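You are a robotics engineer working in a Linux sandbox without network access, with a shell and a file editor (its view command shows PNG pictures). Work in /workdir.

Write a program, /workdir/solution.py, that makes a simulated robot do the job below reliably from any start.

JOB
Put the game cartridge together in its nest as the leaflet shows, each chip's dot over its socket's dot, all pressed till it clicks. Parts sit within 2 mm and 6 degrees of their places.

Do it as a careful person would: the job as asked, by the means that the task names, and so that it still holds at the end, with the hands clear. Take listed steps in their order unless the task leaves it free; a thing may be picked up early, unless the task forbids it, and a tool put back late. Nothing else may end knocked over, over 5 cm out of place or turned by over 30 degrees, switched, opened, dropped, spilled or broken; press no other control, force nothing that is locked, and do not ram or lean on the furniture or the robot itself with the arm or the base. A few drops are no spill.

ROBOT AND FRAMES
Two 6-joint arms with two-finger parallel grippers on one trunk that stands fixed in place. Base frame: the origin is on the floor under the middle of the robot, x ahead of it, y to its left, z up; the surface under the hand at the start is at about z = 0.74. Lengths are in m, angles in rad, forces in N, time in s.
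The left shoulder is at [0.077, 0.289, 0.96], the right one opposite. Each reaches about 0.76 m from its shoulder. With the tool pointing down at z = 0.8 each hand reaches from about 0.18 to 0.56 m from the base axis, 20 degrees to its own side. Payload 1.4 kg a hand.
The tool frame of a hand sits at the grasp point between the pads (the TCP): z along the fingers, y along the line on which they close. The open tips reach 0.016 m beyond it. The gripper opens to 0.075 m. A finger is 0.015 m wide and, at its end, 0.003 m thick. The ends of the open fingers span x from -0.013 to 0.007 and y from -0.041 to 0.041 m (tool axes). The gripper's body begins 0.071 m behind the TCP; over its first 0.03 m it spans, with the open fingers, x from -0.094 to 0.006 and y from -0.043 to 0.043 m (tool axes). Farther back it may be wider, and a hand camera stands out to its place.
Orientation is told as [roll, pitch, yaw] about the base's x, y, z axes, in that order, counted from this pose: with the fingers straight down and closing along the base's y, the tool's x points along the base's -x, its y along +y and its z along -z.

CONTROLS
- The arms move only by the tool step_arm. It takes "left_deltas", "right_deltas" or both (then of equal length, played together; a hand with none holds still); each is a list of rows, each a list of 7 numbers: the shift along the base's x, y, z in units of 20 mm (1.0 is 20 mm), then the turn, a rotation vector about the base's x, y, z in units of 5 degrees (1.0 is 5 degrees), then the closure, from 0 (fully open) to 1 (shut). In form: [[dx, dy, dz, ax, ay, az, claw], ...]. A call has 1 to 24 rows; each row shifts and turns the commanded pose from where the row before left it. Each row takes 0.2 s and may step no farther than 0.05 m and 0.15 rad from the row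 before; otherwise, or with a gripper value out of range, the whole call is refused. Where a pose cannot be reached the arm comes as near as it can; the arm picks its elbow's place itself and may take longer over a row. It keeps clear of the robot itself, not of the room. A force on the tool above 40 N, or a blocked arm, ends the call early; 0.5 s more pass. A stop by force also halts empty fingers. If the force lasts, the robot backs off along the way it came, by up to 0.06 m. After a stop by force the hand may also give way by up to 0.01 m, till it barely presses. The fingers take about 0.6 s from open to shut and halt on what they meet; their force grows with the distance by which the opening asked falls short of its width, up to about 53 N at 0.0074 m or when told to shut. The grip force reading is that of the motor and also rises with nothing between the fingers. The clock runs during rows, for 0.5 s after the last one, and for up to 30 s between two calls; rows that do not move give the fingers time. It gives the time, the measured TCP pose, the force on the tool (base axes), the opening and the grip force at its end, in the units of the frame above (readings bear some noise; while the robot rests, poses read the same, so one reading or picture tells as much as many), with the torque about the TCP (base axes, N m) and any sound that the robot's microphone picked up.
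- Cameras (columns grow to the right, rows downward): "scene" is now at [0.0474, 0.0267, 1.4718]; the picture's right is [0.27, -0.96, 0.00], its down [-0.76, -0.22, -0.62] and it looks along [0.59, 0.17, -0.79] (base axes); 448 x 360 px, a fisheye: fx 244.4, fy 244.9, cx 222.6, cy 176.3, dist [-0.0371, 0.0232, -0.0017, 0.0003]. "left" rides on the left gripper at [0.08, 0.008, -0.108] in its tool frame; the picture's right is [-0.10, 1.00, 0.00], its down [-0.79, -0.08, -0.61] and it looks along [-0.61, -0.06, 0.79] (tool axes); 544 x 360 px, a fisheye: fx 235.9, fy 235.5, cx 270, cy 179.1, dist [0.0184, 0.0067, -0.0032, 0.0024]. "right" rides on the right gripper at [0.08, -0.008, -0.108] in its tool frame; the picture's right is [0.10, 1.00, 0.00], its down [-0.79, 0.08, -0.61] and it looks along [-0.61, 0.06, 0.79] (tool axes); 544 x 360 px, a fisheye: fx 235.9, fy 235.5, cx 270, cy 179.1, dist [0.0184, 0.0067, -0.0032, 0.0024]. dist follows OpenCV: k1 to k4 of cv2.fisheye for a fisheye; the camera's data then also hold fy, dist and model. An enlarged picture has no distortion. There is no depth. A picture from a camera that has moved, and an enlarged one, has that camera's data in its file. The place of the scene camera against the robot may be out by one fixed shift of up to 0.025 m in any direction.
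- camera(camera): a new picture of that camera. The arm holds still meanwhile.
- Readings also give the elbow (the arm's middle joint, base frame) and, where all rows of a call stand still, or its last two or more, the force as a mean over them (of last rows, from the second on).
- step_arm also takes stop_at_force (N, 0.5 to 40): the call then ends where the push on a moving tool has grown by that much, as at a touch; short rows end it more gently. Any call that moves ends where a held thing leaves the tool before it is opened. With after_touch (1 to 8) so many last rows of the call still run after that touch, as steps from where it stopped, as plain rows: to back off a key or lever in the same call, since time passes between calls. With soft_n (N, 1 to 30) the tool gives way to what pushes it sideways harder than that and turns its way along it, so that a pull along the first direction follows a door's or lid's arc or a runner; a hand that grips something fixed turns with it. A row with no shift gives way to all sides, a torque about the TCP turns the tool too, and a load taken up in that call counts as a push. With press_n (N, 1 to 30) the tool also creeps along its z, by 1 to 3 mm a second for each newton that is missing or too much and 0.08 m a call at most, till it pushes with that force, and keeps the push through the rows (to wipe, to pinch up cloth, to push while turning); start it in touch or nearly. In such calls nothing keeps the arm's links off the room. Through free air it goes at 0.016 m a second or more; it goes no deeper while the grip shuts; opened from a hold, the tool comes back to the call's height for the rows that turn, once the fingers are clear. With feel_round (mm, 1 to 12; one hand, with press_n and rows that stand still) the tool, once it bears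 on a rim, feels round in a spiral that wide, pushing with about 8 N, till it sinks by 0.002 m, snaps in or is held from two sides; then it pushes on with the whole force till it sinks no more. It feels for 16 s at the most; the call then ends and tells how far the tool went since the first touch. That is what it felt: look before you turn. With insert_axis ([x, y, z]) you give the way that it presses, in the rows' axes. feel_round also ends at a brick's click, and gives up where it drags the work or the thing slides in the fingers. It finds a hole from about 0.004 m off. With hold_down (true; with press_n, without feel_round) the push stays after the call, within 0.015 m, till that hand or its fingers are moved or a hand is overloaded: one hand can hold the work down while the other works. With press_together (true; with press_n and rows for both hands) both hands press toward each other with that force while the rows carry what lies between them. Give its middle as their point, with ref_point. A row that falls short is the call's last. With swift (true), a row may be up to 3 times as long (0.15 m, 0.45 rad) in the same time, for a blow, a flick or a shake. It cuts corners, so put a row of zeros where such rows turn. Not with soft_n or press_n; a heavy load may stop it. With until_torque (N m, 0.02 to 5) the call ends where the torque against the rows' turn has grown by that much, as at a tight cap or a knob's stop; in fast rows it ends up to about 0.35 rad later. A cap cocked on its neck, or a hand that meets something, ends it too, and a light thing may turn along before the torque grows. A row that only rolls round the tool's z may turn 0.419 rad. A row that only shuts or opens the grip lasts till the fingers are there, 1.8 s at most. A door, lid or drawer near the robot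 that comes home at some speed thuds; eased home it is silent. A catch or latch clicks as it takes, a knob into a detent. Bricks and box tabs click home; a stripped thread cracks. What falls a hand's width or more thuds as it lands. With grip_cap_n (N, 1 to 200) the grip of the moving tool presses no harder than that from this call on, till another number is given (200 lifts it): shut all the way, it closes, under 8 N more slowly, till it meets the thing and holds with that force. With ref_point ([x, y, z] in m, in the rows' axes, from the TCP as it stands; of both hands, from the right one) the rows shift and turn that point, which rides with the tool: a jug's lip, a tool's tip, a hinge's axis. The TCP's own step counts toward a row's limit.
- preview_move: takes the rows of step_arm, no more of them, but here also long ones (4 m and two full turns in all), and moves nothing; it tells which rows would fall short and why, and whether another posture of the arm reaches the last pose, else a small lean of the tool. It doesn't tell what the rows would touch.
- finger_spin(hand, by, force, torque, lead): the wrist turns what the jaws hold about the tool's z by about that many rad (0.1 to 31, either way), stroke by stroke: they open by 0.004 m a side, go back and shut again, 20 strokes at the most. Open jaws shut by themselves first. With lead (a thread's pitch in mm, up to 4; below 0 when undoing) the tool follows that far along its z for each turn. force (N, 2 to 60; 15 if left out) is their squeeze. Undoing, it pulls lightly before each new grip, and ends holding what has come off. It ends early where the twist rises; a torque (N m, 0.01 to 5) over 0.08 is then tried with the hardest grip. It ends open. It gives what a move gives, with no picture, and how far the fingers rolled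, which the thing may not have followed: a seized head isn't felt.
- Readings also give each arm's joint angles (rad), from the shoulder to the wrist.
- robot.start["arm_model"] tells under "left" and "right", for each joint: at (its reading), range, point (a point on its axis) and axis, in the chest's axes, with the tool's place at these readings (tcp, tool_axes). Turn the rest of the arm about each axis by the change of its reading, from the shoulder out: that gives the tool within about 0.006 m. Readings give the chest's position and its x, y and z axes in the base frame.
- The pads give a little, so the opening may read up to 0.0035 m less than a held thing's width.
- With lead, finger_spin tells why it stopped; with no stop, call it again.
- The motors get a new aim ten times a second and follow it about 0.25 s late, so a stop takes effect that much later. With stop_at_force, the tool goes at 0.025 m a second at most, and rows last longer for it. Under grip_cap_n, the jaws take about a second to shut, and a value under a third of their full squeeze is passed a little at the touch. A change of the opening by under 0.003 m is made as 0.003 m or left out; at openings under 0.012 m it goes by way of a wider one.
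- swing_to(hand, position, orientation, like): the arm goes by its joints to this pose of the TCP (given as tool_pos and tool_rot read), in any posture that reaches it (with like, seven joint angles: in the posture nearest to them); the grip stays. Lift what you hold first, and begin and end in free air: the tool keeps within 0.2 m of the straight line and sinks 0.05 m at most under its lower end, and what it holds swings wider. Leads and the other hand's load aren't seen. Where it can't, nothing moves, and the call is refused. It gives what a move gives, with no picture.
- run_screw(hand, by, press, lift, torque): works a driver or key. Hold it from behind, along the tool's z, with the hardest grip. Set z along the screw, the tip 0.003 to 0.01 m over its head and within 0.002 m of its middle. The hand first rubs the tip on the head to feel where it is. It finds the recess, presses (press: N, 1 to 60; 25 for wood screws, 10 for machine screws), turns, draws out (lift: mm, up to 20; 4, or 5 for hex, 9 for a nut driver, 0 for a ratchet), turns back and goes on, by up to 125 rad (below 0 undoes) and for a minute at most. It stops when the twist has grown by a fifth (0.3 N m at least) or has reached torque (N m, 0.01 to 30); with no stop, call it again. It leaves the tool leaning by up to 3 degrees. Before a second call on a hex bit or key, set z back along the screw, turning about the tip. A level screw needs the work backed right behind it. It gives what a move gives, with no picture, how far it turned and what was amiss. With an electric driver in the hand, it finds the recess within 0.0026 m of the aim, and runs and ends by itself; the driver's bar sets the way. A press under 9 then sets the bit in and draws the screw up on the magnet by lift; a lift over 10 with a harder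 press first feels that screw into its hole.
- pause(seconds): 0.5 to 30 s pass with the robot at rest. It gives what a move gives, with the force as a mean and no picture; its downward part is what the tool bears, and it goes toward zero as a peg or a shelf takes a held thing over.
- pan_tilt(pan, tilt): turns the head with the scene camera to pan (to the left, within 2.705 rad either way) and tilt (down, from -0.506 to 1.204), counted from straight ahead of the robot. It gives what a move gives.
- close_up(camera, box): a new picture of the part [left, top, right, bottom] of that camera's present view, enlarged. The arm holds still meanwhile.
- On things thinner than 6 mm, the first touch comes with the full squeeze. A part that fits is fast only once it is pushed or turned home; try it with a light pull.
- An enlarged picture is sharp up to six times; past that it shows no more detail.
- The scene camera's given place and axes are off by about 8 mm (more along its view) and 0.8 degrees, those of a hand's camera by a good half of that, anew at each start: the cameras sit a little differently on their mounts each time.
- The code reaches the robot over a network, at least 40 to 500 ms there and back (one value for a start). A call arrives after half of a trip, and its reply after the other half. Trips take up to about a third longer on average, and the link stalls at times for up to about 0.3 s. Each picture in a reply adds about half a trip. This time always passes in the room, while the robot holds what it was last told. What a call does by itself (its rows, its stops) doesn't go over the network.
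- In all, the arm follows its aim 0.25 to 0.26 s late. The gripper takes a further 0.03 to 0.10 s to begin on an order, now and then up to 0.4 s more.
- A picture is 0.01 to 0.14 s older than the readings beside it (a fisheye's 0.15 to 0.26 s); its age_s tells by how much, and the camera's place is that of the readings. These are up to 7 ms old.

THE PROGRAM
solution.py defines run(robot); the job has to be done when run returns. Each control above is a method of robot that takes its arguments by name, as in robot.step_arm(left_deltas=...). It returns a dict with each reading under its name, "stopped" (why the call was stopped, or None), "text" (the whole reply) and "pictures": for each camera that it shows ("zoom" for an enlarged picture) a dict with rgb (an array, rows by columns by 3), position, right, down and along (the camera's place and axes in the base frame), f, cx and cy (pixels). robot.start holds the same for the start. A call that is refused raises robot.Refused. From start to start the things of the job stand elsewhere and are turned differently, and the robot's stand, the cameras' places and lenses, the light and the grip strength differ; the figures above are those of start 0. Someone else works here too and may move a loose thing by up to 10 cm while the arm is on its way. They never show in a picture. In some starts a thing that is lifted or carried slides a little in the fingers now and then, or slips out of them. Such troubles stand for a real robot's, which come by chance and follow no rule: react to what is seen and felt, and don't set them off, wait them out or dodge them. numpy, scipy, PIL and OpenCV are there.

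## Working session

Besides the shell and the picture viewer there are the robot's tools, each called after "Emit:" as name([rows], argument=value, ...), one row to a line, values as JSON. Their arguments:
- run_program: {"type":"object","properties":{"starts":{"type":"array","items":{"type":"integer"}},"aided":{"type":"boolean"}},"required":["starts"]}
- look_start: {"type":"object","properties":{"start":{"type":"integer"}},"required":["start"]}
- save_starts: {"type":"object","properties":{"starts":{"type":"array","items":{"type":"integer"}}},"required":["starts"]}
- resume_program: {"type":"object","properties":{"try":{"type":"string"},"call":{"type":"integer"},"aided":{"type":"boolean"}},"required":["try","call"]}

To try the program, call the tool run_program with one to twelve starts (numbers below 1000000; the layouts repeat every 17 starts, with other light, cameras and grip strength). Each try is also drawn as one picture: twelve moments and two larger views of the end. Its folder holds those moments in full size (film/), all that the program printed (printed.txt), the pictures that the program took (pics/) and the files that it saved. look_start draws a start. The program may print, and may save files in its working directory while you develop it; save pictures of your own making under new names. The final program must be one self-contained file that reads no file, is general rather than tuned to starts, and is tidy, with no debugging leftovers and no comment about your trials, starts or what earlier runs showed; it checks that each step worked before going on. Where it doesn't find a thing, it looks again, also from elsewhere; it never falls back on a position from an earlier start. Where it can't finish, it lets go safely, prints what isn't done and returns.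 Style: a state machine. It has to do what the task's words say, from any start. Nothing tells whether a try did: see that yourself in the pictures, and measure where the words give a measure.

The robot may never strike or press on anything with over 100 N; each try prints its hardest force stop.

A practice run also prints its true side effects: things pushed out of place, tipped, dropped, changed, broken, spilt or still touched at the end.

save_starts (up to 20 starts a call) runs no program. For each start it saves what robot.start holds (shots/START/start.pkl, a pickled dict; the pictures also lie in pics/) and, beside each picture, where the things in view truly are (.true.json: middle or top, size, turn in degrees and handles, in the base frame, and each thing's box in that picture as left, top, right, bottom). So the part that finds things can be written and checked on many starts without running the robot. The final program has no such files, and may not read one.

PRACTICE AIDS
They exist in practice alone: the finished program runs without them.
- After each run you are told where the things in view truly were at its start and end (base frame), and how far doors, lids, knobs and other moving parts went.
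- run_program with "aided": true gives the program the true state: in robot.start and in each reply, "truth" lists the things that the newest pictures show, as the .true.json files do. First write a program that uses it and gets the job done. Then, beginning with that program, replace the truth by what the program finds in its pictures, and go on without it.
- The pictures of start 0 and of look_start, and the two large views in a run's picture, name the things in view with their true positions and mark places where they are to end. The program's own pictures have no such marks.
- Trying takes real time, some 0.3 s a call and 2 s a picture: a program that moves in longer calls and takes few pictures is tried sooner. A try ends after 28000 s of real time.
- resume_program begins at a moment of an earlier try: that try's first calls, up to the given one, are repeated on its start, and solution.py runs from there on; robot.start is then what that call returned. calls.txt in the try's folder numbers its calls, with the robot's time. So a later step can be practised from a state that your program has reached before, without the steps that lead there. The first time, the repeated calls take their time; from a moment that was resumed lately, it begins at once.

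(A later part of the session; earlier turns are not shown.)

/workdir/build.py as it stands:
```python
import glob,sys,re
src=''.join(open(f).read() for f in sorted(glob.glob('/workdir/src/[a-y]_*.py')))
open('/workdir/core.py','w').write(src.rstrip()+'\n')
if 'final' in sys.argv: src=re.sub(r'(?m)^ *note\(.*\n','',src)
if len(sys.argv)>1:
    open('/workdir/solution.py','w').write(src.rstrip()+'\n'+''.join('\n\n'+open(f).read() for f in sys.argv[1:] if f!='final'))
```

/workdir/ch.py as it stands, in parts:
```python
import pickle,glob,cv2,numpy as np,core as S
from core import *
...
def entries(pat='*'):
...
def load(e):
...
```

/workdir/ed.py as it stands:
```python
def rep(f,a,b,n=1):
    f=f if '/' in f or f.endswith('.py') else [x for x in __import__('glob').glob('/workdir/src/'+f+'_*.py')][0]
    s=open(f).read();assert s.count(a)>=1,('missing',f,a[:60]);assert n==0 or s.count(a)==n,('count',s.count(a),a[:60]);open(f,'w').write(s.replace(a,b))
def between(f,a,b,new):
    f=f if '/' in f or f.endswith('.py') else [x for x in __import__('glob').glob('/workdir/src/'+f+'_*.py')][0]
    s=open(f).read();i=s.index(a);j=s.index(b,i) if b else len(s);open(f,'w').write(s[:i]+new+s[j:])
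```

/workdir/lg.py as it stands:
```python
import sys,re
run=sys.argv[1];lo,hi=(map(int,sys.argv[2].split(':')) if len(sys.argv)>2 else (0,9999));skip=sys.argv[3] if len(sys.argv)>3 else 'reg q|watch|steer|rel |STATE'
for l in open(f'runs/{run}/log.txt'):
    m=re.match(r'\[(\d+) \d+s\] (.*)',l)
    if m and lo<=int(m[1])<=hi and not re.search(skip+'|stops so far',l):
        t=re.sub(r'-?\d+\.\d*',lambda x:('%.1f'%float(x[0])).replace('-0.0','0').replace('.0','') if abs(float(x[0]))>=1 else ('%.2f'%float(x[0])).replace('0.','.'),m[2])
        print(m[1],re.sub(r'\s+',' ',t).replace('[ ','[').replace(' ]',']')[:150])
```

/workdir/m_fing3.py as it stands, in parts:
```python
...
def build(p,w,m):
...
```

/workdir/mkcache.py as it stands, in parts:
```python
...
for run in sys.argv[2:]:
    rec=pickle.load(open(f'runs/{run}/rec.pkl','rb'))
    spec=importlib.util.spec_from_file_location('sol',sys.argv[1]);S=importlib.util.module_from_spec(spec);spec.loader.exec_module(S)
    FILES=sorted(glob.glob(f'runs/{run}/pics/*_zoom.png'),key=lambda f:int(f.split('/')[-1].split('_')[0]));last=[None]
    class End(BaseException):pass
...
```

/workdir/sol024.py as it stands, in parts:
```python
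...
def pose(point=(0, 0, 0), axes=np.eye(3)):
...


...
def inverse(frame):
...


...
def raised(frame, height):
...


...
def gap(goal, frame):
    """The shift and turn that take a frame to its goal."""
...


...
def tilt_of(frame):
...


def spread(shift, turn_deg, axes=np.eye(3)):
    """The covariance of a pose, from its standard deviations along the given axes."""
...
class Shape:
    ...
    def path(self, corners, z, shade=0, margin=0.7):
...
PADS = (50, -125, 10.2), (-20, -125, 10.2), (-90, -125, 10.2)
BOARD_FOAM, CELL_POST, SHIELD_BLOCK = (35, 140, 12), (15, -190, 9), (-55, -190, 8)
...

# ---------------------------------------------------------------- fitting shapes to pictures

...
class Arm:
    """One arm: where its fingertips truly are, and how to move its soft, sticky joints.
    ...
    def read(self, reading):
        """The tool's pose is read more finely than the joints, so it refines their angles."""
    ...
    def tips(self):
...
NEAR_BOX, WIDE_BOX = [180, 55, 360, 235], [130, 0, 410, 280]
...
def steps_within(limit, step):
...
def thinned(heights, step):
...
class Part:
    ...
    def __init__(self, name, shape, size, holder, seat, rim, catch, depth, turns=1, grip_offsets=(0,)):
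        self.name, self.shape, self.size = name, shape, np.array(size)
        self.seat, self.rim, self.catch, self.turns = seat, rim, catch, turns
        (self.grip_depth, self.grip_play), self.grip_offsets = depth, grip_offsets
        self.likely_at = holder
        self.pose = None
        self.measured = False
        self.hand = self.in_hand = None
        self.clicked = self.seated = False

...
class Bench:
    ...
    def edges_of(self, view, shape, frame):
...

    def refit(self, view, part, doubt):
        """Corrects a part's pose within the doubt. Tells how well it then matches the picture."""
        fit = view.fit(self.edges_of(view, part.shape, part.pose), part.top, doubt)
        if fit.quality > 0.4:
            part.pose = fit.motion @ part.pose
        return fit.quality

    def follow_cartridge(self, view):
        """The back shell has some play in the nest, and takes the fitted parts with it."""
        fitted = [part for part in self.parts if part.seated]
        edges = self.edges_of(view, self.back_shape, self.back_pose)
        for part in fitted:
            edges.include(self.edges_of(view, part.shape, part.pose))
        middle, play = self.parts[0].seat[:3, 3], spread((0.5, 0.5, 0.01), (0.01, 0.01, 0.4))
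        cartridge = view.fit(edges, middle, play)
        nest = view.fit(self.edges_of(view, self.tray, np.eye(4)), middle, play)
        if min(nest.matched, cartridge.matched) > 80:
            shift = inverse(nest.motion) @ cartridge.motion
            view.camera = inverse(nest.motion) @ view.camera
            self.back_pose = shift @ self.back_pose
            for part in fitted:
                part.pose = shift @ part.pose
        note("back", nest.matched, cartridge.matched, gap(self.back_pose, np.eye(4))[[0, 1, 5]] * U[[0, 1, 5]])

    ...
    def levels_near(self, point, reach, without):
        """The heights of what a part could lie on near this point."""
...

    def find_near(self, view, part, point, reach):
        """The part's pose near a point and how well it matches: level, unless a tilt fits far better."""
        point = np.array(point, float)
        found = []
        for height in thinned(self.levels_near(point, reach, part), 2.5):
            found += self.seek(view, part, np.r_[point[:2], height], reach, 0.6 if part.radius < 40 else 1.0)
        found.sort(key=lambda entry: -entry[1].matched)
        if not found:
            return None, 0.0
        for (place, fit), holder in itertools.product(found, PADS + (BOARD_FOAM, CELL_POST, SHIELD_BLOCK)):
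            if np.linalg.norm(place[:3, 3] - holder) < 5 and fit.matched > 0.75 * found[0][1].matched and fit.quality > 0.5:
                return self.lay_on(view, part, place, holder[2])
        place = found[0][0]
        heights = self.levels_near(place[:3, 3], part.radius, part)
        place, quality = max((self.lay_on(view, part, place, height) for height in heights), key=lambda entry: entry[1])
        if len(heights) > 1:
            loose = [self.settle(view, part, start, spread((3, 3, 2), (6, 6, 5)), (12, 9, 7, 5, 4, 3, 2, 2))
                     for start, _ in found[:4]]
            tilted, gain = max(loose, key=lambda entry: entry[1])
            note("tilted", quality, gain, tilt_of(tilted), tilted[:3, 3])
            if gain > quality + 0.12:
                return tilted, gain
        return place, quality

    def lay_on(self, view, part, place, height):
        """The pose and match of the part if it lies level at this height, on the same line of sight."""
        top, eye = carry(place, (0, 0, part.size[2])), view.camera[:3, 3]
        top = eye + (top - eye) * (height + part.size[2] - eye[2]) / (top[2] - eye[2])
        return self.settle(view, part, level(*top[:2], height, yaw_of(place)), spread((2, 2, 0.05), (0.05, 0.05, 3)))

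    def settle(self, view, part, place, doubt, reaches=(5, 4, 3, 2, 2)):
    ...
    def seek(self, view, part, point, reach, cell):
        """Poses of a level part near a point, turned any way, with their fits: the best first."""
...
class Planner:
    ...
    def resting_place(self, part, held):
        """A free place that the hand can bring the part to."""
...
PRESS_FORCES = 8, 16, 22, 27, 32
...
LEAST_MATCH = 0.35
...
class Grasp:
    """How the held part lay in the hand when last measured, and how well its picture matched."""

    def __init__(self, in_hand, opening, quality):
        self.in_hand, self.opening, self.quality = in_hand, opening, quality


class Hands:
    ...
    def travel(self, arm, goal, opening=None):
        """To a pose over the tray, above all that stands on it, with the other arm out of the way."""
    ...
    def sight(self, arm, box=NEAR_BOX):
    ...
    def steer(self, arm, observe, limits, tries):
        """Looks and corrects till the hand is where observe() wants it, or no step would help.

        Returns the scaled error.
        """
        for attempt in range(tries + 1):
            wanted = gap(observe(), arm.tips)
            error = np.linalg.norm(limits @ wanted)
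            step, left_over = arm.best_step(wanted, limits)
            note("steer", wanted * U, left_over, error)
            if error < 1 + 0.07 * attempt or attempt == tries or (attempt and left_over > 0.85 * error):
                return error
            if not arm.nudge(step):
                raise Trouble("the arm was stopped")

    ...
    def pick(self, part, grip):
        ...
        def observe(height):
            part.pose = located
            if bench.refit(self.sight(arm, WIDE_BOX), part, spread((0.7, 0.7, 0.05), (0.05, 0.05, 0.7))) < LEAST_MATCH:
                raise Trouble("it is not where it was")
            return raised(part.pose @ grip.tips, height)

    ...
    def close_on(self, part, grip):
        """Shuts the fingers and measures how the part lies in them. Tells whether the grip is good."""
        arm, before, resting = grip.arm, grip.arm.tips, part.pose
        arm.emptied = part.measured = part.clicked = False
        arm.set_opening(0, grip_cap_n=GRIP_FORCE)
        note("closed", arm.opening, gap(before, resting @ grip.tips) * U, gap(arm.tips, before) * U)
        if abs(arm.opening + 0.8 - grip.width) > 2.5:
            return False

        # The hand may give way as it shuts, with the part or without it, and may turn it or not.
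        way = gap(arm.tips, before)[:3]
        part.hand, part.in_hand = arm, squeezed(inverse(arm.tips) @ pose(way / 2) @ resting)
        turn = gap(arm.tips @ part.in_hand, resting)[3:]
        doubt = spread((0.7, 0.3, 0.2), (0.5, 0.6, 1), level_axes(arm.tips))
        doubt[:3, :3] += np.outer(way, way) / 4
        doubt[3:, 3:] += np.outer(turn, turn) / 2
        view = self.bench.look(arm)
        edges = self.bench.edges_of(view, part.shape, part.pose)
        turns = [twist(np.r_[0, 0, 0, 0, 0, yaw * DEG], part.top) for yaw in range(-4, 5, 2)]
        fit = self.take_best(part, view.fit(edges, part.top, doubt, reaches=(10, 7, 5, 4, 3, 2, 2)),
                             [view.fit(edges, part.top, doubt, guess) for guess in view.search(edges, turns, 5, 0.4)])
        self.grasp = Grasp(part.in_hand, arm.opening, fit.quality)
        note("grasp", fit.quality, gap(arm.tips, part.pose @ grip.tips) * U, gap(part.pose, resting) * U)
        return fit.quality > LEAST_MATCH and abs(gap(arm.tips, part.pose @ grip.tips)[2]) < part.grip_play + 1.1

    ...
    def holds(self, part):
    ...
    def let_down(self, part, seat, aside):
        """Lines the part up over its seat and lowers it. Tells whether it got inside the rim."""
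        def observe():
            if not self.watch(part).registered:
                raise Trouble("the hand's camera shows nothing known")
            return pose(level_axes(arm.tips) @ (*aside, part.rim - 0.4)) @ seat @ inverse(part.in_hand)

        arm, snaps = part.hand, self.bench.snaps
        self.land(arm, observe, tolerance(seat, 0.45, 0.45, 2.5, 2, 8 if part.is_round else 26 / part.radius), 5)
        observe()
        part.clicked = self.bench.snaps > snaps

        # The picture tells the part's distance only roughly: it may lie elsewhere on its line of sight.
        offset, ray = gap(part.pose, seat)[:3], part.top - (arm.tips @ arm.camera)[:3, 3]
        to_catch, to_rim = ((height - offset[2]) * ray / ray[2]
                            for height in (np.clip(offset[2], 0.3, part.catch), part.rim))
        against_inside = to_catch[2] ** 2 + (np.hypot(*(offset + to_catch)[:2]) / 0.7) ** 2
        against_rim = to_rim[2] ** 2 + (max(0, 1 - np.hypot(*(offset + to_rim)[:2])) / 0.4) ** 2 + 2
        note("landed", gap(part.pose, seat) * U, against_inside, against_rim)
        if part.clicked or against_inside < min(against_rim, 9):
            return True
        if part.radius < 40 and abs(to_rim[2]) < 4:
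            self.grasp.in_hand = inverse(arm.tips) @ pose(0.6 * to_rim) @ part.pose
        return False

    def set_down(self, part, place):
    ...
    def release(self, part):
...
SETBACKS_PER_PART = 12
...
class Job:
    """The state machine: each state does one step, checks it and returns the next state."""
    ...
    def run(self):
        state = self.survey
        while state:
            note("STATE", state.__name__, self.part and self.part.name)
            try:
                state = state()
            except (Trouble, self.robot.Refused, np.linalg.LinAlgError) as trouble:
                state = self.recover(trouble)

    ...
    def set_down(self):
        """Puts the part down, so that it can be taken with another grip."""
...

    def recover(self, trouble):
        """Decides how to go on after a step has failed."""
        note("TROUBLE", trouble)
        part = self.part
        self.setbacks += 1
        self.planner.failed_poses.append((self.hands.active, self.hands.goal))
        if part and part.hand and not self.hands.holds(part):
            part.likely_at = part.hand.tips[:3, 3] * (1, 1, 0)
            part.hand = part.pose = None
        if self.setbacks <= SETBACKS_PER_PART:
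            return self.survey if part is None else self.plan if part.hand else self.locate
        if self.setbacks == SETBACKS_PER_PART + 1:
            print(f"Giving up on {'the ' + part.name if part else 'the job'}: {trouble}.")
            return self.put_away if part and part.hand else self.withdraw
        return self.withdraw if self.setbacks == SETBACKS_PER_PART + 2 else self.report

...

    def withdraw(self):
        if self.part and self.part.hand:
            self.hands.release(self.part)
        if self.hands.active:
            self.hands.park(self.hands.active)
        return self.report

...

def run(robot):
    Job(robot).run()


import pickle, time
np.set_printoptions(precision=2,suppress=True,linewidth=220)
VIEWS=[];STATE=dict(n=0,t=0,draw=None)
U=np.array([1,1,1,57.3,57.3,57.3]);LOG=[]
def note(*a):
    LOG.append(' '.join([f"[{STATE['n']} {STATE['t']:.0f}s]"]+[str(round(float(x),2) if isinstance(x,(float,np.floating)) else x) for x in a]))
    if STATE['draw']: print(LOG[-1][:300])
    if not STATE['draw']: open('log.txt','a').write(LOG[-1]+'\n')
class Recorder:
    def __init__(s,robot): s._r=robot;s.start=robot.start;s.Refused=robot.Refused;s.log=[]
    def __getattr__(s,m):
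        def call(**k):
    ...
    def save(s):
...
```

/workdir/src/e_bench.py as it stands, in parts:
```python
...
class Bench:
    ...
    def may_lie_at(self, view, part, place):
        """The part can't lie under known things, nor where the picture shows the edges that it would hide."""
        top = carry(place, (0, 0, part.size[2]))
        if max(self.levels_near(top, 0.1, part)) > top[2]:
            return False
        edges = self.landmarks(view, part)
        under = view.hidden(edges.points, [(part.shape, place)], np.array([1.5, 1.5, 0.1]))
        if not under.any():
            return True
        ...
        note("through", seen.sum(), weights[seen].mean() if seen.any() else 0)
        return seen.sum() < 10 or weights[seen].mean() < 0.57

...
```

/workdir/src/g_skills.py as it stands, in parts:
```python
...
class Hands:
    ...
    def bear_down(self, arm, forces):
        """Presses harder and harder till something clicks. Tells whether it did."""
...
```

```bash
cd /workdir && python3 - <<'E'
from ed import *
between('g','''        observe()
        if part.pressed_in_hand''','''        # The picture tells''','''        if self.bench.snaps == snaps:
            observe()
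            if part.pressed_in_hand and np.hypot(*gap(part.pose, seat)[:2]) < 1.6:
                note("before", gap(part.pose, seat) * U)
                if not self.bear_down(arm, PRESS_FORCES[:-1]):
                    observe()
        part.clicked = self.bench.snaps > snaps
        if part.clicked:
            return True

''')
rep('g','''        if part.clicked or against_inside < min(against_rim, 9):''','''        if against_inside < min(against_rim, 9):''')
E
cat > mkstate.py <<'E'
"python3 mkstate.py RUN sol call state: writes solution.py = current src + dev + state at that call"
import sys,pickle,glob,cv2,numpy as np,importlib.util,io,contextlib,base64,zlib,os
run,sol,N,first=sys.argv[1],sys.argv[2],int(sys.argv[3]),sys.argv[4];f=f'cache/state_{run}_{N}.bin'
if not os.path.exists(f):
    rec=pickle.load(open(f'runs/{run}/rec.pkl','rb'))
    spec=importlib.util.spec_from_file_location('sol',sol);S=importlib.util.module_from_spec(spec);spec.loader.exec_module(S)
    FILES=sorted(glob.glob(f'runs/{run}/pics/*_zoom.png'),key=lambda f:int(f.split('/')[-1].split('_')[0]))
    class End(BaseException):pass
    class Rep:
        start=rec['start'];Refused=RuntimeError;k=0
        def __getattr__(s,m):
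            def call(**kw):
                if s.k>=N: raise End
                mm,_,r=rec['log'][s.k];s.k+=1;assert mm==m;r=dict(r)
                r['pictures']={c:{**p,'rgb':cv2.imread(FILES.pop(0))[...,::-1].copy()} for c,p in r['pictures'].items()}
                return r
            return call
    S.STATE['draw']=lambda *a:0;job=S.Job(S.Recorder(Rep()));aims={}
    send=S.Arm.play
    def play(self,*a,**k):
        aims[self.side]=self.aim;r=send(self,*a,**k);aims[self.side]=self.aim;return r
    S.Arm.play=play
    try:
        with contextlib.redirect_stdout(io.StringIO()): job.run()
    except End:pass
    b=job.bench;start={**rec['start'],'pictures':{'scene':{**rec['start']['pictures']['scene'],'rgb':np.zeros((360,448,1),np.uint8)}}}
    st=dict(start=start,head=b.head,back=b.back_pose,k=b.parts.index(job.part),active=b.arms.index(job.hands.active),grasp=job.hands.grasp.__dict__,place=job.place,to_seat=job.to_seat,
        arms=[{**{k:v for k,v in a.__dict__.items() if k not in('robot','chain')},'aim':aims[a.side]} for a in b.arms],
        parts=[{**{k:getattr(p,k) for k in('pose','likely_at','measured','in_hand','clicked','seated')},'hand':p.hand and b.arms.index(p.hand)+1} for p in b.parts])
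    open(f,'wb').write(base64.b64encode(zlib.compress(pickle.dumps(st))))
os.system('python3 build.py dev.py')
open('solution.py','a').write(f'''

def run(robot):
    import base64,zlib
    st=pickle.loads(zlib.decompress(base64.b64decode({open(f,'rb').read()!r})))
    rec=Recorder(robot);rec.start=st['start'];job=Job(rec);b=job.bench
    b.head,b.back_pose=st['head'],st['back']
    for a,d in zip(b.arms,st['arms']): a.__dict__.update(d)
    for p,d in zip(b.parts,st['parts']): p.__dict__.update(d);p.hand=p.hand and b.arms[p.hand-1];p.taken_from=pose()
    job.part,job.hands.active,job.hands.grasp,job.place,job.to_seat=b.parts[st['k']],b.arms[st['active']],Grasp(**st['grasp']),st['place'],st['to_seat']
    job.hands.goal=job.hands.active.tips
    job.survey=getattr(job,{first!r})
    try: job.run()
    finally: rec.save()
''')
E
python3 mkstate.py 024_start27 sol024.py 371 inspect; wc solution.py
```

```text
  1931  10861 104836 solution.py
```

Emit:
resume_program(try="024_start27", call=371)

```text
start 27: the program ran to its end; ended at 642 s after 126 calls; force stops 0; side effects: none; picture: runs/032_start27/film.png
truly, at the start (base frame, m): cartridge board middle [0.445, 0.25, 0.763], turned 90.0 degrees; game chip middle [0.46, -0.015, 0.762], turned -90.0 degrees; save chip middle [0.39, -0.015, 0.762], turned 90.0 degrees; lock chip middle [0.32, -0.015, 0.762], turned 0.0 degrees; coin cell middle [0.425, -0.08, 0.759], turned -90.0 degrees; tin shield middle [0.355, -0.08, 0.759], turned -90.0 degrees; cartridge front shell middle [0.309, 0.304, 0.754], turned -36.0 degrees; cartridge back shell middle [0.41, 0.11, 0.76], turned -90.0 degrees; teal job tray middle [0.375, 0.11, 0.767], turned -90.0 degrees; white parts box inner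 wall middle [0.322, -0.6, 0.741], turned to 0.0 degrees (shut 90.0, open 0.0); white parts box wall top middle [0.322, -0.625, 0.741], turned to -0.0 degrees (shut 90.0, open 0.0); white parts box front wall middle [0.322, -0.651, 0.741], turned to -0.0 degrees (shut 90.0, open 0.0); leaflet middle [0.63, 0.11, 0.873], turned -90.0 degrees; white parts box right front ear middle [0.213, -0.648, 0.741], turned to -0.0 degrees (shut 90.0, open 0.0); white parts box left front ear middle [0.431, -0.648, 0.741], turned to -0.0 degrees (shut 90.0, open 0.0); white parts box middle [0.322, -0.75, 0.741], turned -180.0 degrees
truly, at the end (base frame, m): cartridge board middle [0.409, 0.111, 0.763], turned -90.0 degrees; game chip middle [0.423, 0.119, 0.766], turned -89.0 degrees; save chip middle [0.396, 0.124, 0.766], turned -90.0 degrees; lock chip middle [0.396, 0.099, 0.766], turned -91.0 degrees; coin cell middle [0.422, 0.083, 0.764], turned 113.0 degrees; tin shield middle [0.398, 0.08, 0.766], turned -93.0 degrees; cartridge front shell middle [0.309, 0.304, 0.754], turned -36.0 degrees; white parts box inner wall middle [0.322, -0.6, 0.741], turned to 0.0 degrees (shut 90.0, open 0.0); white parts box wall top middle [0.322, -0.625, 0.741], turned to -0.0 degrees (shut 90.0, open 0.0); white parts box front wall middle [0.322, -0.651, 0.741], turned to -0.0 degrees (shut 90.0, open 0.0); white parts box right front ear middle [0.213, -0.648, 0.741], turned to -0.0 degrees (shut 90.0, open 0.0); white parts box left front ear middle [0.431, -0.648, 0.741], turned to -0.0 degrees (shut 90.0, open 0.0); teal job tray middle [0.375, 0.11, 0.767], turned -90.0 degrees; cartridge back shell middle [0.409, 0.111, 0.76], turned -90.0 degrees; white parts box middle [0.322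, -0.75, 0.741], turned -180.0 degrees; white parts box right side middle [0.213, -0.75, 0.741], turned to 0.0 degrees (shut 90.0, open 0.0)
truly, parts that move: white parts box inner wall turns from 90 (shut) to 0 (open) degrees: 0 at the start, 0 to 0 on the way, 0 at the end; white parts box wall top turns from 90 (shut) to 0 (open) degrees: -0 at the start, -0 to -0 on the way, -0 at the end; white parts box front wall turns from 90 (shut) to 0 (open) degrees: -0 at the start, -0 to -0 on the way, -0 at the end; white parts box right front ear turns from 90 (shut) to 0 (open) degrees: -0 at the start, -0 to -0 on the way, -0 at the end; white parts box left front ear turns from 90 (shut) to 0 (open) degrees: -0 at the start, -0 to -0 on the way, -0 at the end; white parts box right side turns from 90 (shut) to 0 (open) degrees: 0 at the start, 0 to 0 on the way, 0 at the end
Giving up on the tin shield: no arm can bring it to its seat.
Not in place: tin shield, front shell.
```

```bash
cd /workdir && python3 lg.py 032_start27 0:999 'reg q|watch|steer|through|back|STATE' | cut -c1-110
```

```text
1 rest .92 [-1.8 .26 -.17 -1.3 .37 -.05] False
1 TROUBLE it is not in its seat
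4 seek 12 .00 False
4 tilted .69 .71 9.4 [3.3 -65.3 5.8]
4 seek 55 .69 [3.5 -68.4 -.00 71 .00]
4 TROUBLE no arm can bring it to its seat
7 tilted .70 .83 13.9 [3.2 -64.8 6.7]
7 seek 12 .83 [3.2 -64.8 6.7 65.7 13.9]
7 route left 20.1 65.7 5 False [-75 -70 .00] -.00
12 TROUBLE it is not where it was
16 tilted .86 .94 9 [2.8 -67.8 7]
16 seek 12 .86 [2.3 -68.3 5.8 64.1 .00]
16 route right 18.1 -25.9 20 True [-14.4 -30.1 13.1] 90.1
23 TROUBLE it is not where it was
28 tilted .63 .69 2.2 [3.5 -67.5 2]
28 seek 12 .63 [3.2 -66.9 5.8 67.9 .00]
28 route left 18.1 -22.1 25 True [-14.4 -30.1 13.1] -89.9
33 TROUBLE it is not where it was
37 tilted .64 .77 17.1 [1.6 -64.9 9]
37 seek 12 .77 [1.6 -64.9 9 65.7 17.1]
37 route right 18.1 -26.9 15 True [-14.4 -30.1 13.1] 90.1
58 closed .00 [-.08 .05 -.01 -1.2 -1.2 -.54] [.21 .19 1.2 -.00 -.00 -.11]
59 TROUBLE the fingers did not take it well
63 tilted .61 .89 12.5 [1.7 -69.9 7.9]
63 seek 12 .89 [1.7 -69.9 7.9 63.2 12.5]
63 route left 18.1 -28.1 25 True [-14.4 -30.1 13.1] -89.9
73 closed 17.3 [-.28 1.2 .04 -.17 .26 .11] [-.40 .21 -.90 -.00 .00 -.00]
74 grasp 1 [-2.7 1.8 -1.8 -.14 .75 1.6] [1.9 -.06 .54 .04 -.49 -1.4]
75 TROUBLE the fingers did not take it well
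79 tilted .65 .98 14 [6.3 -70.9 1.3]
79 seek 12 .98 [6.3 -70.9 1.3 62.2 14]
79 route right 20.1 62.2 20 False [-75 -70 .00] -.00
92 TROUBLE it is not where it was
97 tilted .68 .96 15.2 [5.9 -70.3 2.1]
97 seek 12 .96 [5.9 -70.3 2.1 62.9 15.2]
97 route right 18.1 -28 20 True [-14.4 -30.1 13.1] 90.1
108 closed 17.2 [1.3 -.27 .07 -.76 -1 -.97] [-1.2 .73 -.09 -.11 -.08 -.24]
109 grasp .47 [-1.1 .57 -.05 -1.5 -3.1 -2.2] [.59 -.19 .15 .65 2.1 .93]
115 SLID? .53 [.92, .97, .82, .97, .80] .78
117 SLID? .42 [.89, .69, .89, .67, .69] .92
119 SLID? .68 [1, 1, .82, .97, .90] .89
121 SLID? .35 [.81, .90, .82, 1, .81] 1
121 SLID [5.4 .11 3.9 1.6 35.9 3.7]
121 TROUBLE it slid in the fingers
121 TROUBLE no arm can bring it to its seat
121 TROUBLE no arm can bring it to its seat
121 TROUBLE no arm can bring it to its seat
121 TROUBLE no arm can bring it to its seat
121 TROUBLE there is no free place in reach
123 let go 10.2
```

```bash
cd /workdir && python3 - <<'E'
from ed import *
between('e','    def refit(self','    def follow_cartridge','''    def refit(self, view, part):
        """Corrects a part's pose within its doubt. Tells how well it then matches the picture."""
        edges = self.edges_of(view, part.shape, part.pose)
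        depths = steps_within(1.5 * np.sqrt(part.doubt[2, 2]), 1.5)
        fits = [view.fit(edges, part.top, part.doubt, pose(depth * part.doubt[:3, 2] / part.doubt[2, 2]))
                for depth in depths]
        fit = max(fits, key=lambda fit: fit.support)
        if fit.quality > 0.4:
            part.pose = fit.motion @ part.pose
        return fit.quality

''')
between('e','    def find_near(self','    def lay_on','''    def find_near(self, view, part, point, reach):
        """The part's pose near a point and how well it matches: level, unless a tilt fits far better."""
        point = np.array(point, float)
        found = []
        for height in thinned(self.levels_near(point, reach, part), 2.5):
            found += self.seek(view, part, np.r_[point[:2], height], reach, 0.6 if part.radius < 40 else 1.0)
        found.sort(key=lambda entry: -entry[1].support)
        if not found:
            return None, 0.0
        part.doubt = spread((0.7, 0.7, 0.05), (0.05, 0.05, 0.7))
        for (place, fit), holder in itertools.product(found, PADS + (BOARD_FOAM, CELL_POST, SHIELD_BLOCK)):
            if (np.linalg.norm(place[:3, 3] - holder) < 5 and fit.support > 0.75 * found[0][1].support
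                    and fit.quality > 0.5):
                return self.lay_on(view, part, place, holder[2])
        place = found[0][0]
        heights = self.levels_near(place[:3, 3], part.radius, part)
        place, quality = max((self.lay_on(view, part, place, height) for height in heights), key=lambda entry: entry[1])
        if len(heights) > 1:
            loose = [self.settle(view, part, start, spread((3, 3, 2), (6, 6, 5)), (12, 9, 7, 5, 4, 3, 2, 2))
                     for start, _ in found[:4]]
            tilted, gain = max(loose, key=lambda entry: entry[1])
            note("tilted", quality, gain, tilt_of(tilted), tilted[:3, 3])
            if gain > quality + (0.12 if quality > 0.85 else 0):
                # A leaning part may be anywhere on its line of sight.
                place, quality, ray = tilted, gain, tilted[:3, 3] - view.camera[:3, 3]
                part.doubt += spread(0, (4, 4, 2))
                part.doubt[:3, :3] += np.outer(ray, ray) * (3 / ray[2]) ** 2
        return place, quality

''')
rep('e','''        self.pose = None
        self.measured''','''        self.pose = self.doubt = None
        self.measured''')
rep('g','''            if bench.refit(self.sight(arm, WIDE_BOX), part, spread((0.7, 0.7, 0.05), (0.05, 0.05, 0.7))) < LEAST_MATCH:''','''            if bench.refit(self.sight(arm, WIDE_BOX), part) < LEAST_MATCH:''')
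rep('g','''    """How the held part lay in the hand when last measured, and how well its picture matched."""

    def __init__(self, in_hand, opening, quality):
        self.in_hand, self.opening, self.quality = in_hand, opening, quality
''','''    """How the held part was taken, how it lay in the hand when last measured, and how well its picture matched."""

    def __init__(self, grip, in_hand, opening, quality):
        self.grip, self.in_hand, self.opening, self.quality = grip, in_hand, opening, quality
''')
rep('g','Grasp(part.in_hand, arm.opening','Grasp(grip, part.in_hand, arm.opening')
between('h','    def recover(self','    def withdraw(self','''    def recover(self, trouble, failed_state):
        """Decides how to go on after a step has failed."""
        note("TROUBLE", trouble)
        part = self.part
        self.setbacks += 1
        self.planner.failed_poses.append((self.hands.active, self.hands.goal))
        if part and part.hand and not self.hands.holds(part):
            part.likely_at = part.hand.tips[:3, 3] * (1, 1, 0)
            part.hand = part.pose = None
        if self.setbacks <= SETBACKS_PER_PART:
            if part and part.hand:
                return self.put_away if failed_state in (self.plan, self.put_away) else self.plan
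            return self.locate if part else self.survey
        if self.setbacks == SETBACKS_PER_PART + 1:
            print(f"Giving up on {'the ' + part.name if part else 'the job'}: {trouble}.")
            return self.put_away if part and part.hand else self.withdraw
        return self.withdraw if self.setbacks == SETBACKS_PER_PART + 2 else self.report

    def put_away(self):
        """Lays down a part that can't be fitted as it is held, with the hand as it was when it took it."""
        part, grip = self.part, self.hands.grasp.grip
        part.in_hand = inverse(grip.tips)
        place = self.planner.resting_place(part, grip)
        self.hands.travel(part.hand, raised(place, 25) @ grip.tips)
        self.hands.set_down(part, place)
        self.hands.release(part)
        return self.locate if self.setbacks <= SETBACKS_PER_PART else self.withdraw

''')
rep('h','self.recover(trouble)','self.recover(trouble, state)')
rep('mkstate.py',"Grasp(**st['grasp'])","Grasp(**{{'grip':None,**st['grasp']}})")
E
python3 mkstate.py 024_start27 sol024.py 371 inspect; python3 t6.py
```

```text
21 421 fron 12 (-129.9 125.1 -0.0 y90 t0) 0.14 -> (-130.0 117.0 -0.4 y91 t1) 0.14 0.3s
21 421 fron 55 (-177.1 125.6 0.0 y2 t0) 0.16 -> None 0.00 0.2s
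22 533 tin  12 (-14.5 -28.7 5.8 y90 t0) 0.90 -> None 0.00 0.2s
22 536 tin  12 (-18.6 -31.7 13.8 y90 t0) 0.88 -> None 0.00 0.2s
22 539 tin  12 (-21.4 -36.0 16.6 y90 t0) 0.80 -> None 0.00 0.2s
22 559 tin  12 (-19.9 -32.7 13.8 y-0 t0) 0.79 -> None 0.00 0.2s
22 562 tin  12 (-16.9 -28.9 12.5 y91 t6) 0.87 -> None 0.00 0.2s
22 576 tin  12 (-16.3 -37.0 5.8 y-0 t0) 0.81 -> None 0.00 0.2s
22 579 tin  12 (-16.2 -36.8 5.8 y-0 t0) 0.80 -> None 0.00 0.2s
22 582 tin  12 (-18.3 -29.1 13.1 y90 t0) 0.89 -> None 0.00 0.2s
26 376 tin  12 (-53.5 -191.1 8.0 y90 t0) 0.80 -> (-55.1 -190.2 8.0 y-180 t0) 0.74 0.1s
27 375 tin  12 (-16.4 -24.4 22.8 y-0 t5) 0.93 -> None 0.00 0.2s
27 387 tin  12 (-17.5 -30.7 5.8 y90 t0) 0.85 -> None 0.00 0.3s
27 390 tin  12 (-15.3 -32.6 0.0 y90 t0) 0.88 -> None 0.00 0.2s
27 393 tin  12 (-17.1 -36.2 5.8 y90 t0) 0.83 -> None 0.00 0.2s
27 396 tin  12 (-18.2 -30.1 13.1 y90 t0) 0.77 -> None 0.00 0.2s
27 396 tin  seat True -> False
27 413 tin  12 (-13.9 -30.3 0.0 y90 t0) 0.83 -> None 0.00 0.2s
27 416 tin  12 (-17.8 -35.0 13.1 y91 t0) 0.73 -> None 0.00 0.2s
27 455 tin  12 (-16.7 -30.0 13.1 y0 t0) 0.71 -> None 0.00 0.2s
27 455 tin  seat True -> False
27 476 tin  12 (-17.4 -29.6 13.1 y90 t0) 0.76 -> None 0.00 0.2s
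27 518 tin  12 (-17.8 -35.8 13.1 y90 t0) 0.75 -> None 0.00 0.2s
27 534 tin  12 (-17.1 -31.9 11.6 y89 t7) 0.85 -> None 0.00 0.2s
27 537 tin  12 (-16.7 -29.6 11.2 y91 t21) 0.85 -> None 0.00 0.2s
[('bo', 142, 0.04), ('bo', 144, 0.07), ('bo', 144, 0.07), ('bo', 144, 0.09), ('bo', 144, 0.09), ('bo', 144, 0.1), ('bo', 144, 0.13), ('bo', 144, 0.13), ('bo', 144, 0.14), ('bo', 144, 0.15), ('bo', 150, 0.11), ('co', 13, 0.17), ('co', 14, 0.0), ('co', 14, 0.0), ('co', 14, 0.03), ('co', 14, 0.09), ('co', 14, 0.12), ('co', 14, 0.13), ('co', 14, 0.15), ('co', 14, 0.16), ('co', 14, 0.24), ('co', 15, 0.15), ('fr', 1488, 0.12), ('fr', 1499, 0.09), ('fr', 1505, 0.08), ('fr', 1508, 0.12), ('fr', 1551, 0.13), ('fr', 1552, 0.15), ('fr', 1554, 0.08), ('fr', 1555, 0.12), ('fr', 1563, 0.12), ('ga', 15, 0.52), ('ga', 19, 0.07), ('ga', 22, 0.04), ('ga', 22, 0.06), ('ga', 27, 0.05), ('ga', 29, 0.12), ('ga', 46, 0.05), ('ga', 66, 0.15), ('ga', 66, 0.27), ('ga', 68, 0.17), ('ga', 87, 0.11), ('lo', 13, 0.22), ('lo', 14, 0.12), ('lo', 15, 0.16), ('lo', 17, 0.01), ('lo', 21, 0.08), ('lo', 22, 0.1), ('lo', 23, 0.04), ('lo', 24, 0.0), ('lo', 26, 0.09), ('lo', 37, 0.39), ('lo', 38, 0.4), ('sa', 11, 0.43), ('sa', 12, 0.43), ('sa', 14, 0.0), ('sa', 14, 0.06), ('sa', 16, 0.3), ('sa', 19, 0.0), ('sa', 19, 0.0), ('sa', 19, 0.05), ('sa', 20, 0.0), ('sa', 20, 0.0), ('sa', 20, 0.44), ('ti', 29, 0.01), ('ti', 29, 0.04), ('ti', 29, 0.06), ('ti', 29, 0.07), ('ti', 29, 0.14), ('ti', 32, 0.11), ('ti', 33, 0.16), ('ti', 35, 0.15), ('ti', 35, 0.81), ('ti', 36, 0.06), ('ti', 36, 0.08), ('ti', 37, 0.88), ('ti', 42, 0.04), ('ti', 42, 0.26)]
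```

Emit:
resume_program(try="024_start27", call=371)

```text
start 27: the program ran to its end; ended at 601 s after 169 calls; force stops 0; side effects: none; picture: runs/033_start27/film.png
truly, at the start (base frame, m): cartridge board middle [0.445, 0.25, 0.763], turned 90.0 degrees; game chip middle [0.46, -0.015, 0.762], turned -90.0 degrees; save chip middle [0.39, -0.015, 0.762], turned 90.0 degrees; lock chip middle [0.32, -0.015, 0.762], turned 0.0 degrees; coin cell middle [0.425, -0.08, 0.759], turned -90.0 degrees; tin shield middle [0.355, -0.08, 0.759], turned -90.0 degrees; cartridge front shell middle [0.309, 0.304, 0.754], turned -36.0 degrees; cartridge back shell middle [0.41, 0.11, 0.76], turned -90.0 degrees; teal job tray middle [0.375, 0.11, 0.767], turned -90.0 degrees; white parts box inner wall middle [0.322, -0.6, 0.741], turned to 0.0 degrees (shut 90.0, open 0.0); white parts box wall top middle [0.322, -0.625, 0.741], turned to -0.0 degrees (shut 90.0, open 0.0); white parts box front wall middle [0.322, -0.651, 0.741], turned to -0.0 degrees (shut 90.0, open 0.0); leaflet middle [0.63, 0.11, 0.873], turned -90.0 degrees; white parts box right front ear middle [0.213, -0.648, 0.741], turned to -0.0 degrees (shut 90.0, open 0.0); white parts box left front ear middle [0.431, -0.648, 0.741], turned to -0.0 degrees (shut 90.0, open 0.0); white parts box middle [0.322, -0.75, 0.741], turned -180.0 degrees
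truly, at the end (base frame, m): cartridge board middle [0.41, 0.11, 0.763], turned -90.0 degrees; game chip middle [0.423, 0.118, 0.766], turned -89.0 degrees; save chip middle [0.396, 0.123, 0.766], turned -90.0 degrees; lock chip middle [0.397, 0.099, 0.766], turned -91.0 degrees; coin cell middle [0.423, 0.082, 0.764], turned 113.0 degrees; tin shield middle [0.396, 0.08, 0.764], turned 89.0 degrees; cartridge front shell middle [0.409, 0.11, 0.768], turned -90.0 degrees; white parts box inner wall middle [0.322, -0.6, 0.741], turned to 0.0 degrees (shut 90.0, open 0.0); white parts box wall top middle [0.322, -0.625, 0.741], turned to -0.0 degrees (shut 90.0, open 0.0); white parts box front wall middle [0.322, -0.651, 0.741], turned to -0.0 degrees (shut 90.0, open 0.0); white parts box right front ear middle [0.213, -0.648, 0.741], turned to -0.0 degrees (shut 90.0, open 0.0); white parts box left front ear middle [0.431, -0.648, 0.741], turned to -0.0 degrees (shut 90.0, open 0.0); teal job tray middle [0.375, 0.11, 0.767], turned -90.0 degrees; cartridge back shell middle [0.409, 0.11, 0.76], turned -90.0 degrees; white parts box middle [0.322, -0.75, 0.741], turned -180.0 degrees; white parts box right side middle [0.213, -0.75, 0.741], turned to 0.0 degrees (shut 90.0, open 0.0)
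truly, parts that move: white parts box inner wall turns from 90 (shut) to 0 (open) degrees: 0 at the start, 0 to 0 on the way, 0 at the end; white parts box wall top turns from 90 (shut) to 0 (open) degrees: -0 at the start, -0 to -0 on the way, -0 at the end; white parts box front wall turns from 90 (shut) to 0 (open) degrees: -0 at the start, -0 to -0 on the way, -0 at the end; white parts box right front ear turns from 90 (shut) to 0 (open) degrees: -0 at the start, -0 to -0 on the way, -0 at the end; white parts box left front ear turns from 90 (shut) to 0 (open) degrees: -0 at the start, -0 to -0 on the way, -0 at the end; white parts box right side turns from 90 (shut) to 0 (open) degrees: 0 at the start, 0 to 0 on the way, 0 at the end
The cartridge is together.
```

```bash
cd /workdir && python3 lg.py 033_start27 0:999 'reg q|watch|steer|through|back|STATE|SLID\?' | cut -c1-110 | head -50; python3 - <<'E'
from ed import *
rep('e','return seen.sum() < 10 or weights[seen].mean() < 0.57','return seen.sum() < 16 or weights[seen].mean() < 0.58')
E
sed -n '526,530p' runs/024_start22/calls.txt; python3 mkstate.py 024_start22 sol024.py 528 inspect
```

```text
1 rest .90 [-1.8 .26 -.17 -1.3 .41 -.09] False
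1 TROUBLE it is not in its seat
4 seek 12 .00 False
4 tilted .67 .79 13.1 [3.1 -65 6.3]
4 seek 55 .79 [3.1 -65 6.3 66 13.1]
4 route right 20.1 66 10 False [-75 -70 .00] -.00
21 closed 19.2 [.81 .11 .16 -.89 .67 .01] [-.18 .31 .10 .02 .04 -.14]
22 grasp .93 [.28 .63 .21 -1.7 .93 .13] [.34 .09 -.32 .72 -.26 -.39]
36 set [.36 .78 -.05 .26 -.18 -.07]
38 let go 10.2
43 seek 12 1 [-75.4 -69.4 -.00 -.34 .00]
43 route left 18.1 -90.3 -10 True [-14.4 -30.1 13.1] -89.9
46 TROUBLE it is not where it was
49 seek 12 .19 [-88.5 -82 .00 90.7 .00]
49 tilted .58 .60 1.3 [-27 -45.9 6.5]
49 seek 55 .60 [-27 -45.9 6.5 89.8 1.3]
49 TROUBLE it is not where it was expected
52 seek 12 .19 [-87.5 -82.5 .00 -2.4 .00]
52 tilted .40 .60 3.9 [-35.2 -29 5.5]
52 seek 55 .60 [-35.2 -29 5.5 91.2 3.9]
52 TROUBLE it is not where it was expected
65 seek 12 1 [-110.8 20.2 -.01 .91 .00]
65 route left 18.1 -89.1 -10 True [-14.4 -30.1 13.1] -89.9
75 closed 17.3 [-.69 .67 -.23 -.08 .15 -.14] [.12 -.41 -.08 .01 -.11 -.08]
76 grasp .93 [-.01 .59 -.23 -.64 -.00 .01] [-.58 -.30 -.10 .57 .04 -.23]
79 STOPPED stopped in row 5 (left hand): the held thing left the tool; the commanded pose is now the measured 
79 TROUBLE the hand did not rise
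82 seek 12 .88 [-107.9 17 -.01 .79 .00]
82 route left 18.1 -89.2 25 True [-14.4 -30.1 13.1] -89.9
89 closed 17.2 [.17 -.53 -.36 .01 -.09 .06] [.61 -.05 -.37 -.29 .08 .23]
90 grasp .95 [-.02 .17 -.79 .13 -.11 -.27] [.71 -.84 .29 -.43 .07 .52]
104 before [-.43 -.04 .84 .20 .12 -.44]
107 TEXT heard: snap
107 bore 22 [-1.5, .60, 21.9]
110 let go 3.3
112 rest 1 [-.08 -.01 -.29 -.00 -.15 -.60] True
116 tilted .99 .99 .51 [-101.1 194.3 -.04]
116 seek 12 .99 [-101.2 194.3 -.00 54.4 .02]
116 route left 58 -35.6 -.00 True [-.07 .11 13.8] -89.9
123 closed 57.5 [.92 -.72 -.46 -.04 .14 .29] [-1.7 .11 -1 .00 .00 -.11]
124 grasp 1 [-.21 .17 -1.7 .08 .33 .03] [-.22 -.65 .31 -.10 -.25 .18]
147 landed [-.02 -.20 2.2 .97 .17 -.34] .12 4.5
149 let go 10.2
151 rest .98 [.12 -.21 1.9 .24 -.15 -.30] False
164 TEXT heard: snap
164 bore 27 [1.6, -.20, 25.5]
167 rest .97 [-.16 -.04 .68 .20 .06 -.30] True
526 648.1 s step_arm
527 649.4 s step_arm
528 651.1 s step_arm
529 651.3 s close_up
530 653.4 s step_arm
```

Emit:
resume_program(try="024_start22", call=528)

```text
start 22: the program ran to its end; ended at 881 s after 134 calls; force stops 0; side effects: none; picture: runs/034_start22/film.png
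truly, at the start (base frame, m): cartridge board middle [0.545, 0.15, 0.763], turned 90.0 degrees; game chip middle [0.56, -0.115, 0.762], turned -90.0 degrees; save chip middle [0.49, -0.115, 0.762], turned 90.0 degrees; lock chip middle [0.42, -0.115, 0.762], turned 0.0 degrees; coin cell middle [0.525, -0.18, 0.759], turned -90.0 degrees; tin shield middle [0.455, -0.18, 0.759], turned -90.0 degrees; cartridge front shell middle [0.413, 0.221, 0.754], turned -176.0 degrees; teal job tray middle [0.475, 0.01, 0.767], turned -90.0 degrees; cartridge back shell middle [0.51, 0.01, 0.76], turned -90.0 degrees; white parts box inner wall middle [0.422, -0.7, 0.741], turned to 0.0 degrees (shut 90.0, open 0.0); white parts box right front ear middle [0.313, -0.749, 0.741], turned to -0.0 degrees (shut 90.0, open 0.0); white parts box wall top middle [0.422, -0.725, 0.741], turned to -0.0 degrees (shut 90.0, open 0.0); white parts box front wall middle [0.422, -0.751, 0.741], turned to -0.0 degrees (shut 90.0, open 0.0)
truly, at the end (base frame, m): cartridge board middle [0.513, 0.012, 0.763], turned -90.0 degrees; game chip middle [0.527, 0.02, 0.766], turned -90.0 degrees; save chip middle [0.5, 0.025, 0.766], turned -90.0 degrees; lock chip middle [0.5, 0.0, 0.766], turned -90.0 degrees; coin cell middle [0.526, -0.016, 0.764], turned 58.0 degrees; tin shield middle [0.438, 0.011, 0.751], turned 91.0 degrees; cartridge front shell middle [0.414, 0.221, 0.754], turned -176.0 degrees; white parts box inner wall middle [0.422, -0.7, 0.741], turned to 0.0 degrees (shut 90.0, open 0.0)
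truly, parts that move: white parts box inner wall turns from 90 (shut) to 0 (open) degrees: 0 at the start, 0 to 0 on the way, 0 at the end; white parts box right front ear turns from 90 (shut) to 0 (open) degrees: -0 at the start, -0 to -0 on the way, -0 at the end; white parts box wall top turns from 90 (shut) to 0 (open) degrees: -0 at the start, -0 to -0 on the way, -0 at the end; white parts box front wall turns from 90 (shut) to 0 (open) degrees: -0 at the start, -0 to -0 on the way, -0 at the end
Giving up on the tin shield: it slid in the fingers.
Not in place: tin shield, front shell.
```

```bash
cd /workdir && python3 lg.py 034_start22 0:999 'reg q|watch|steer|through|back|STATE|SLID\?' | cut -c1-110 | head -70
```

```text
1 rest .92 [-1.9 -4.9 2.6 -5.1 .61 .41] False
1 TROUBLE it is not in its seat
6 seek 12 .00 False
6 tilted .51 .64 5.7 [22.7 -48.4 17.5]
6 seek 55 .64 [22.7 -48.4 17.5 91.1 5.7]
6 route right 18.1 .89 30 True [-13.4 -30.8 13.1] 89.9
12 TROUBLE the hand's camera shows nothing known
14 TROUBLE the hand's camera shows nothing known
18 tilted .57 .61 5.5 [22.6 -45.2 17.9]
18 seek 12 .61 [22.6 -45.2 17.9 87.2 5.5]
18 tilted .57 .65 5.4 [20.6 -43.9 20.2]
18 seek 55 .65 [20.6 -43.9 20.2 87 5.4]
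18 route left 18.1 -2.8 35 True [-13.4 -30.8 13.1] -90.1
23 STOPPED stopped in row 5 (left hand): the arm was blocked (hand on something outside); the commanded pose i
23 TROUBLE the arm was stopped
28 tilted .58 .00 4.1 [24.6 -45.3 15.9]
28 seek 12 .58 [23.2 -44.1 17.6 179.6 .00]
28 tilted .58 .56 5.5 [20.9 -42.6 20.2]
28 seek 55 .58 [23.2 -44.1 17.6 179.6 .00]
28 TROUBLE it is not where it was expected
32 tilted .59 .69 4.2 [31.5 -35.5 5.4]
32 seek 12 .69 [31.5 -35.5 5.4 1.6 4.2]
32 TROUBLE no arm can bring it to its seat
35 tilted .65 .66 1.1 [31.8 -37.4 5.8]
35 seek 12 .66 [31.8 -37.4 5.8 179.5 1.1]
35 TROUBLE no arm can bring it to its seat
38 tilted .42 .56 3.8 [27.2 -48.6 13.2]
38 seek 12 .56 [27.2 -48.6 13.2 2.7 3.8]
38 tilted .42 .54 1.1 [23.3 -49.4 16.5]
38 seek 55 .54 [23.3 -49.4 16.5 90.3 1.1]
38 TROUBLE it is not where it was expected
42 seek 12 .00 False
42 tilted .51 .58 8.8 [30.1 -50.5 6.8]
42 seek 55 .58 [30.1 -50.5 6.8 92 8.8]
42 TROUBLE it is not where it was expected
54 seek 12 1 [-33.8 135.1 .00 9.8 .00]
54 route left 18.1 -80.2 25 True [-13.4 -30.8 13.1] -90.1
63 closed 17.1 [1 -.11 .28 -.12 -.14 -.08] [-.12 -.15 -.18 -.22 -.03 -.12]
64 grasp .95 [-.02 .21 .26 -1.9 -.17 .32] [1.8 -2.3 -.71 1.8 .22 -.89]
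83 before [.10 .31 2.4 2.2 .26 .60]
87 bore 27 [-.10, .10, 27.3]
89 SLID [4.1 .09 9.4 .11 -7.1 .22]
89 TROUBLE it slid in the fingers
89 route left 17.5 -89 19.7 False [-75 -35 .00] -89.4
92 SLID [-.06 -.02 -6.3 -.11 27.1 -.20]
92 TROUBLE it slid in the fingers
92 route left 17.5 -89.5 46.8 True [-13.4 -30.8 13.1] -89.7
99 SLID [.64 .02 1.6 1.9 -8.8 1.5]
99 TROUBLE it slid in the fingers
99 route left 17.5 -89.7 38 True [-13.4 -30.8 13.1] -87.3
104 SLID [-.39 .01 -1.7 .18 8.1 .32]
117 landed [-1.7 .80 -2.2 -1.8 1.6 .09] 335.2 26.7
119 SLID [.96 .07 2.3 -.70 -14.8 -.71]
119 TROUBLE it slid in the fingers
129 set [.47 .10 .00 -.01 .03 .48]
131 let go 10.4
```

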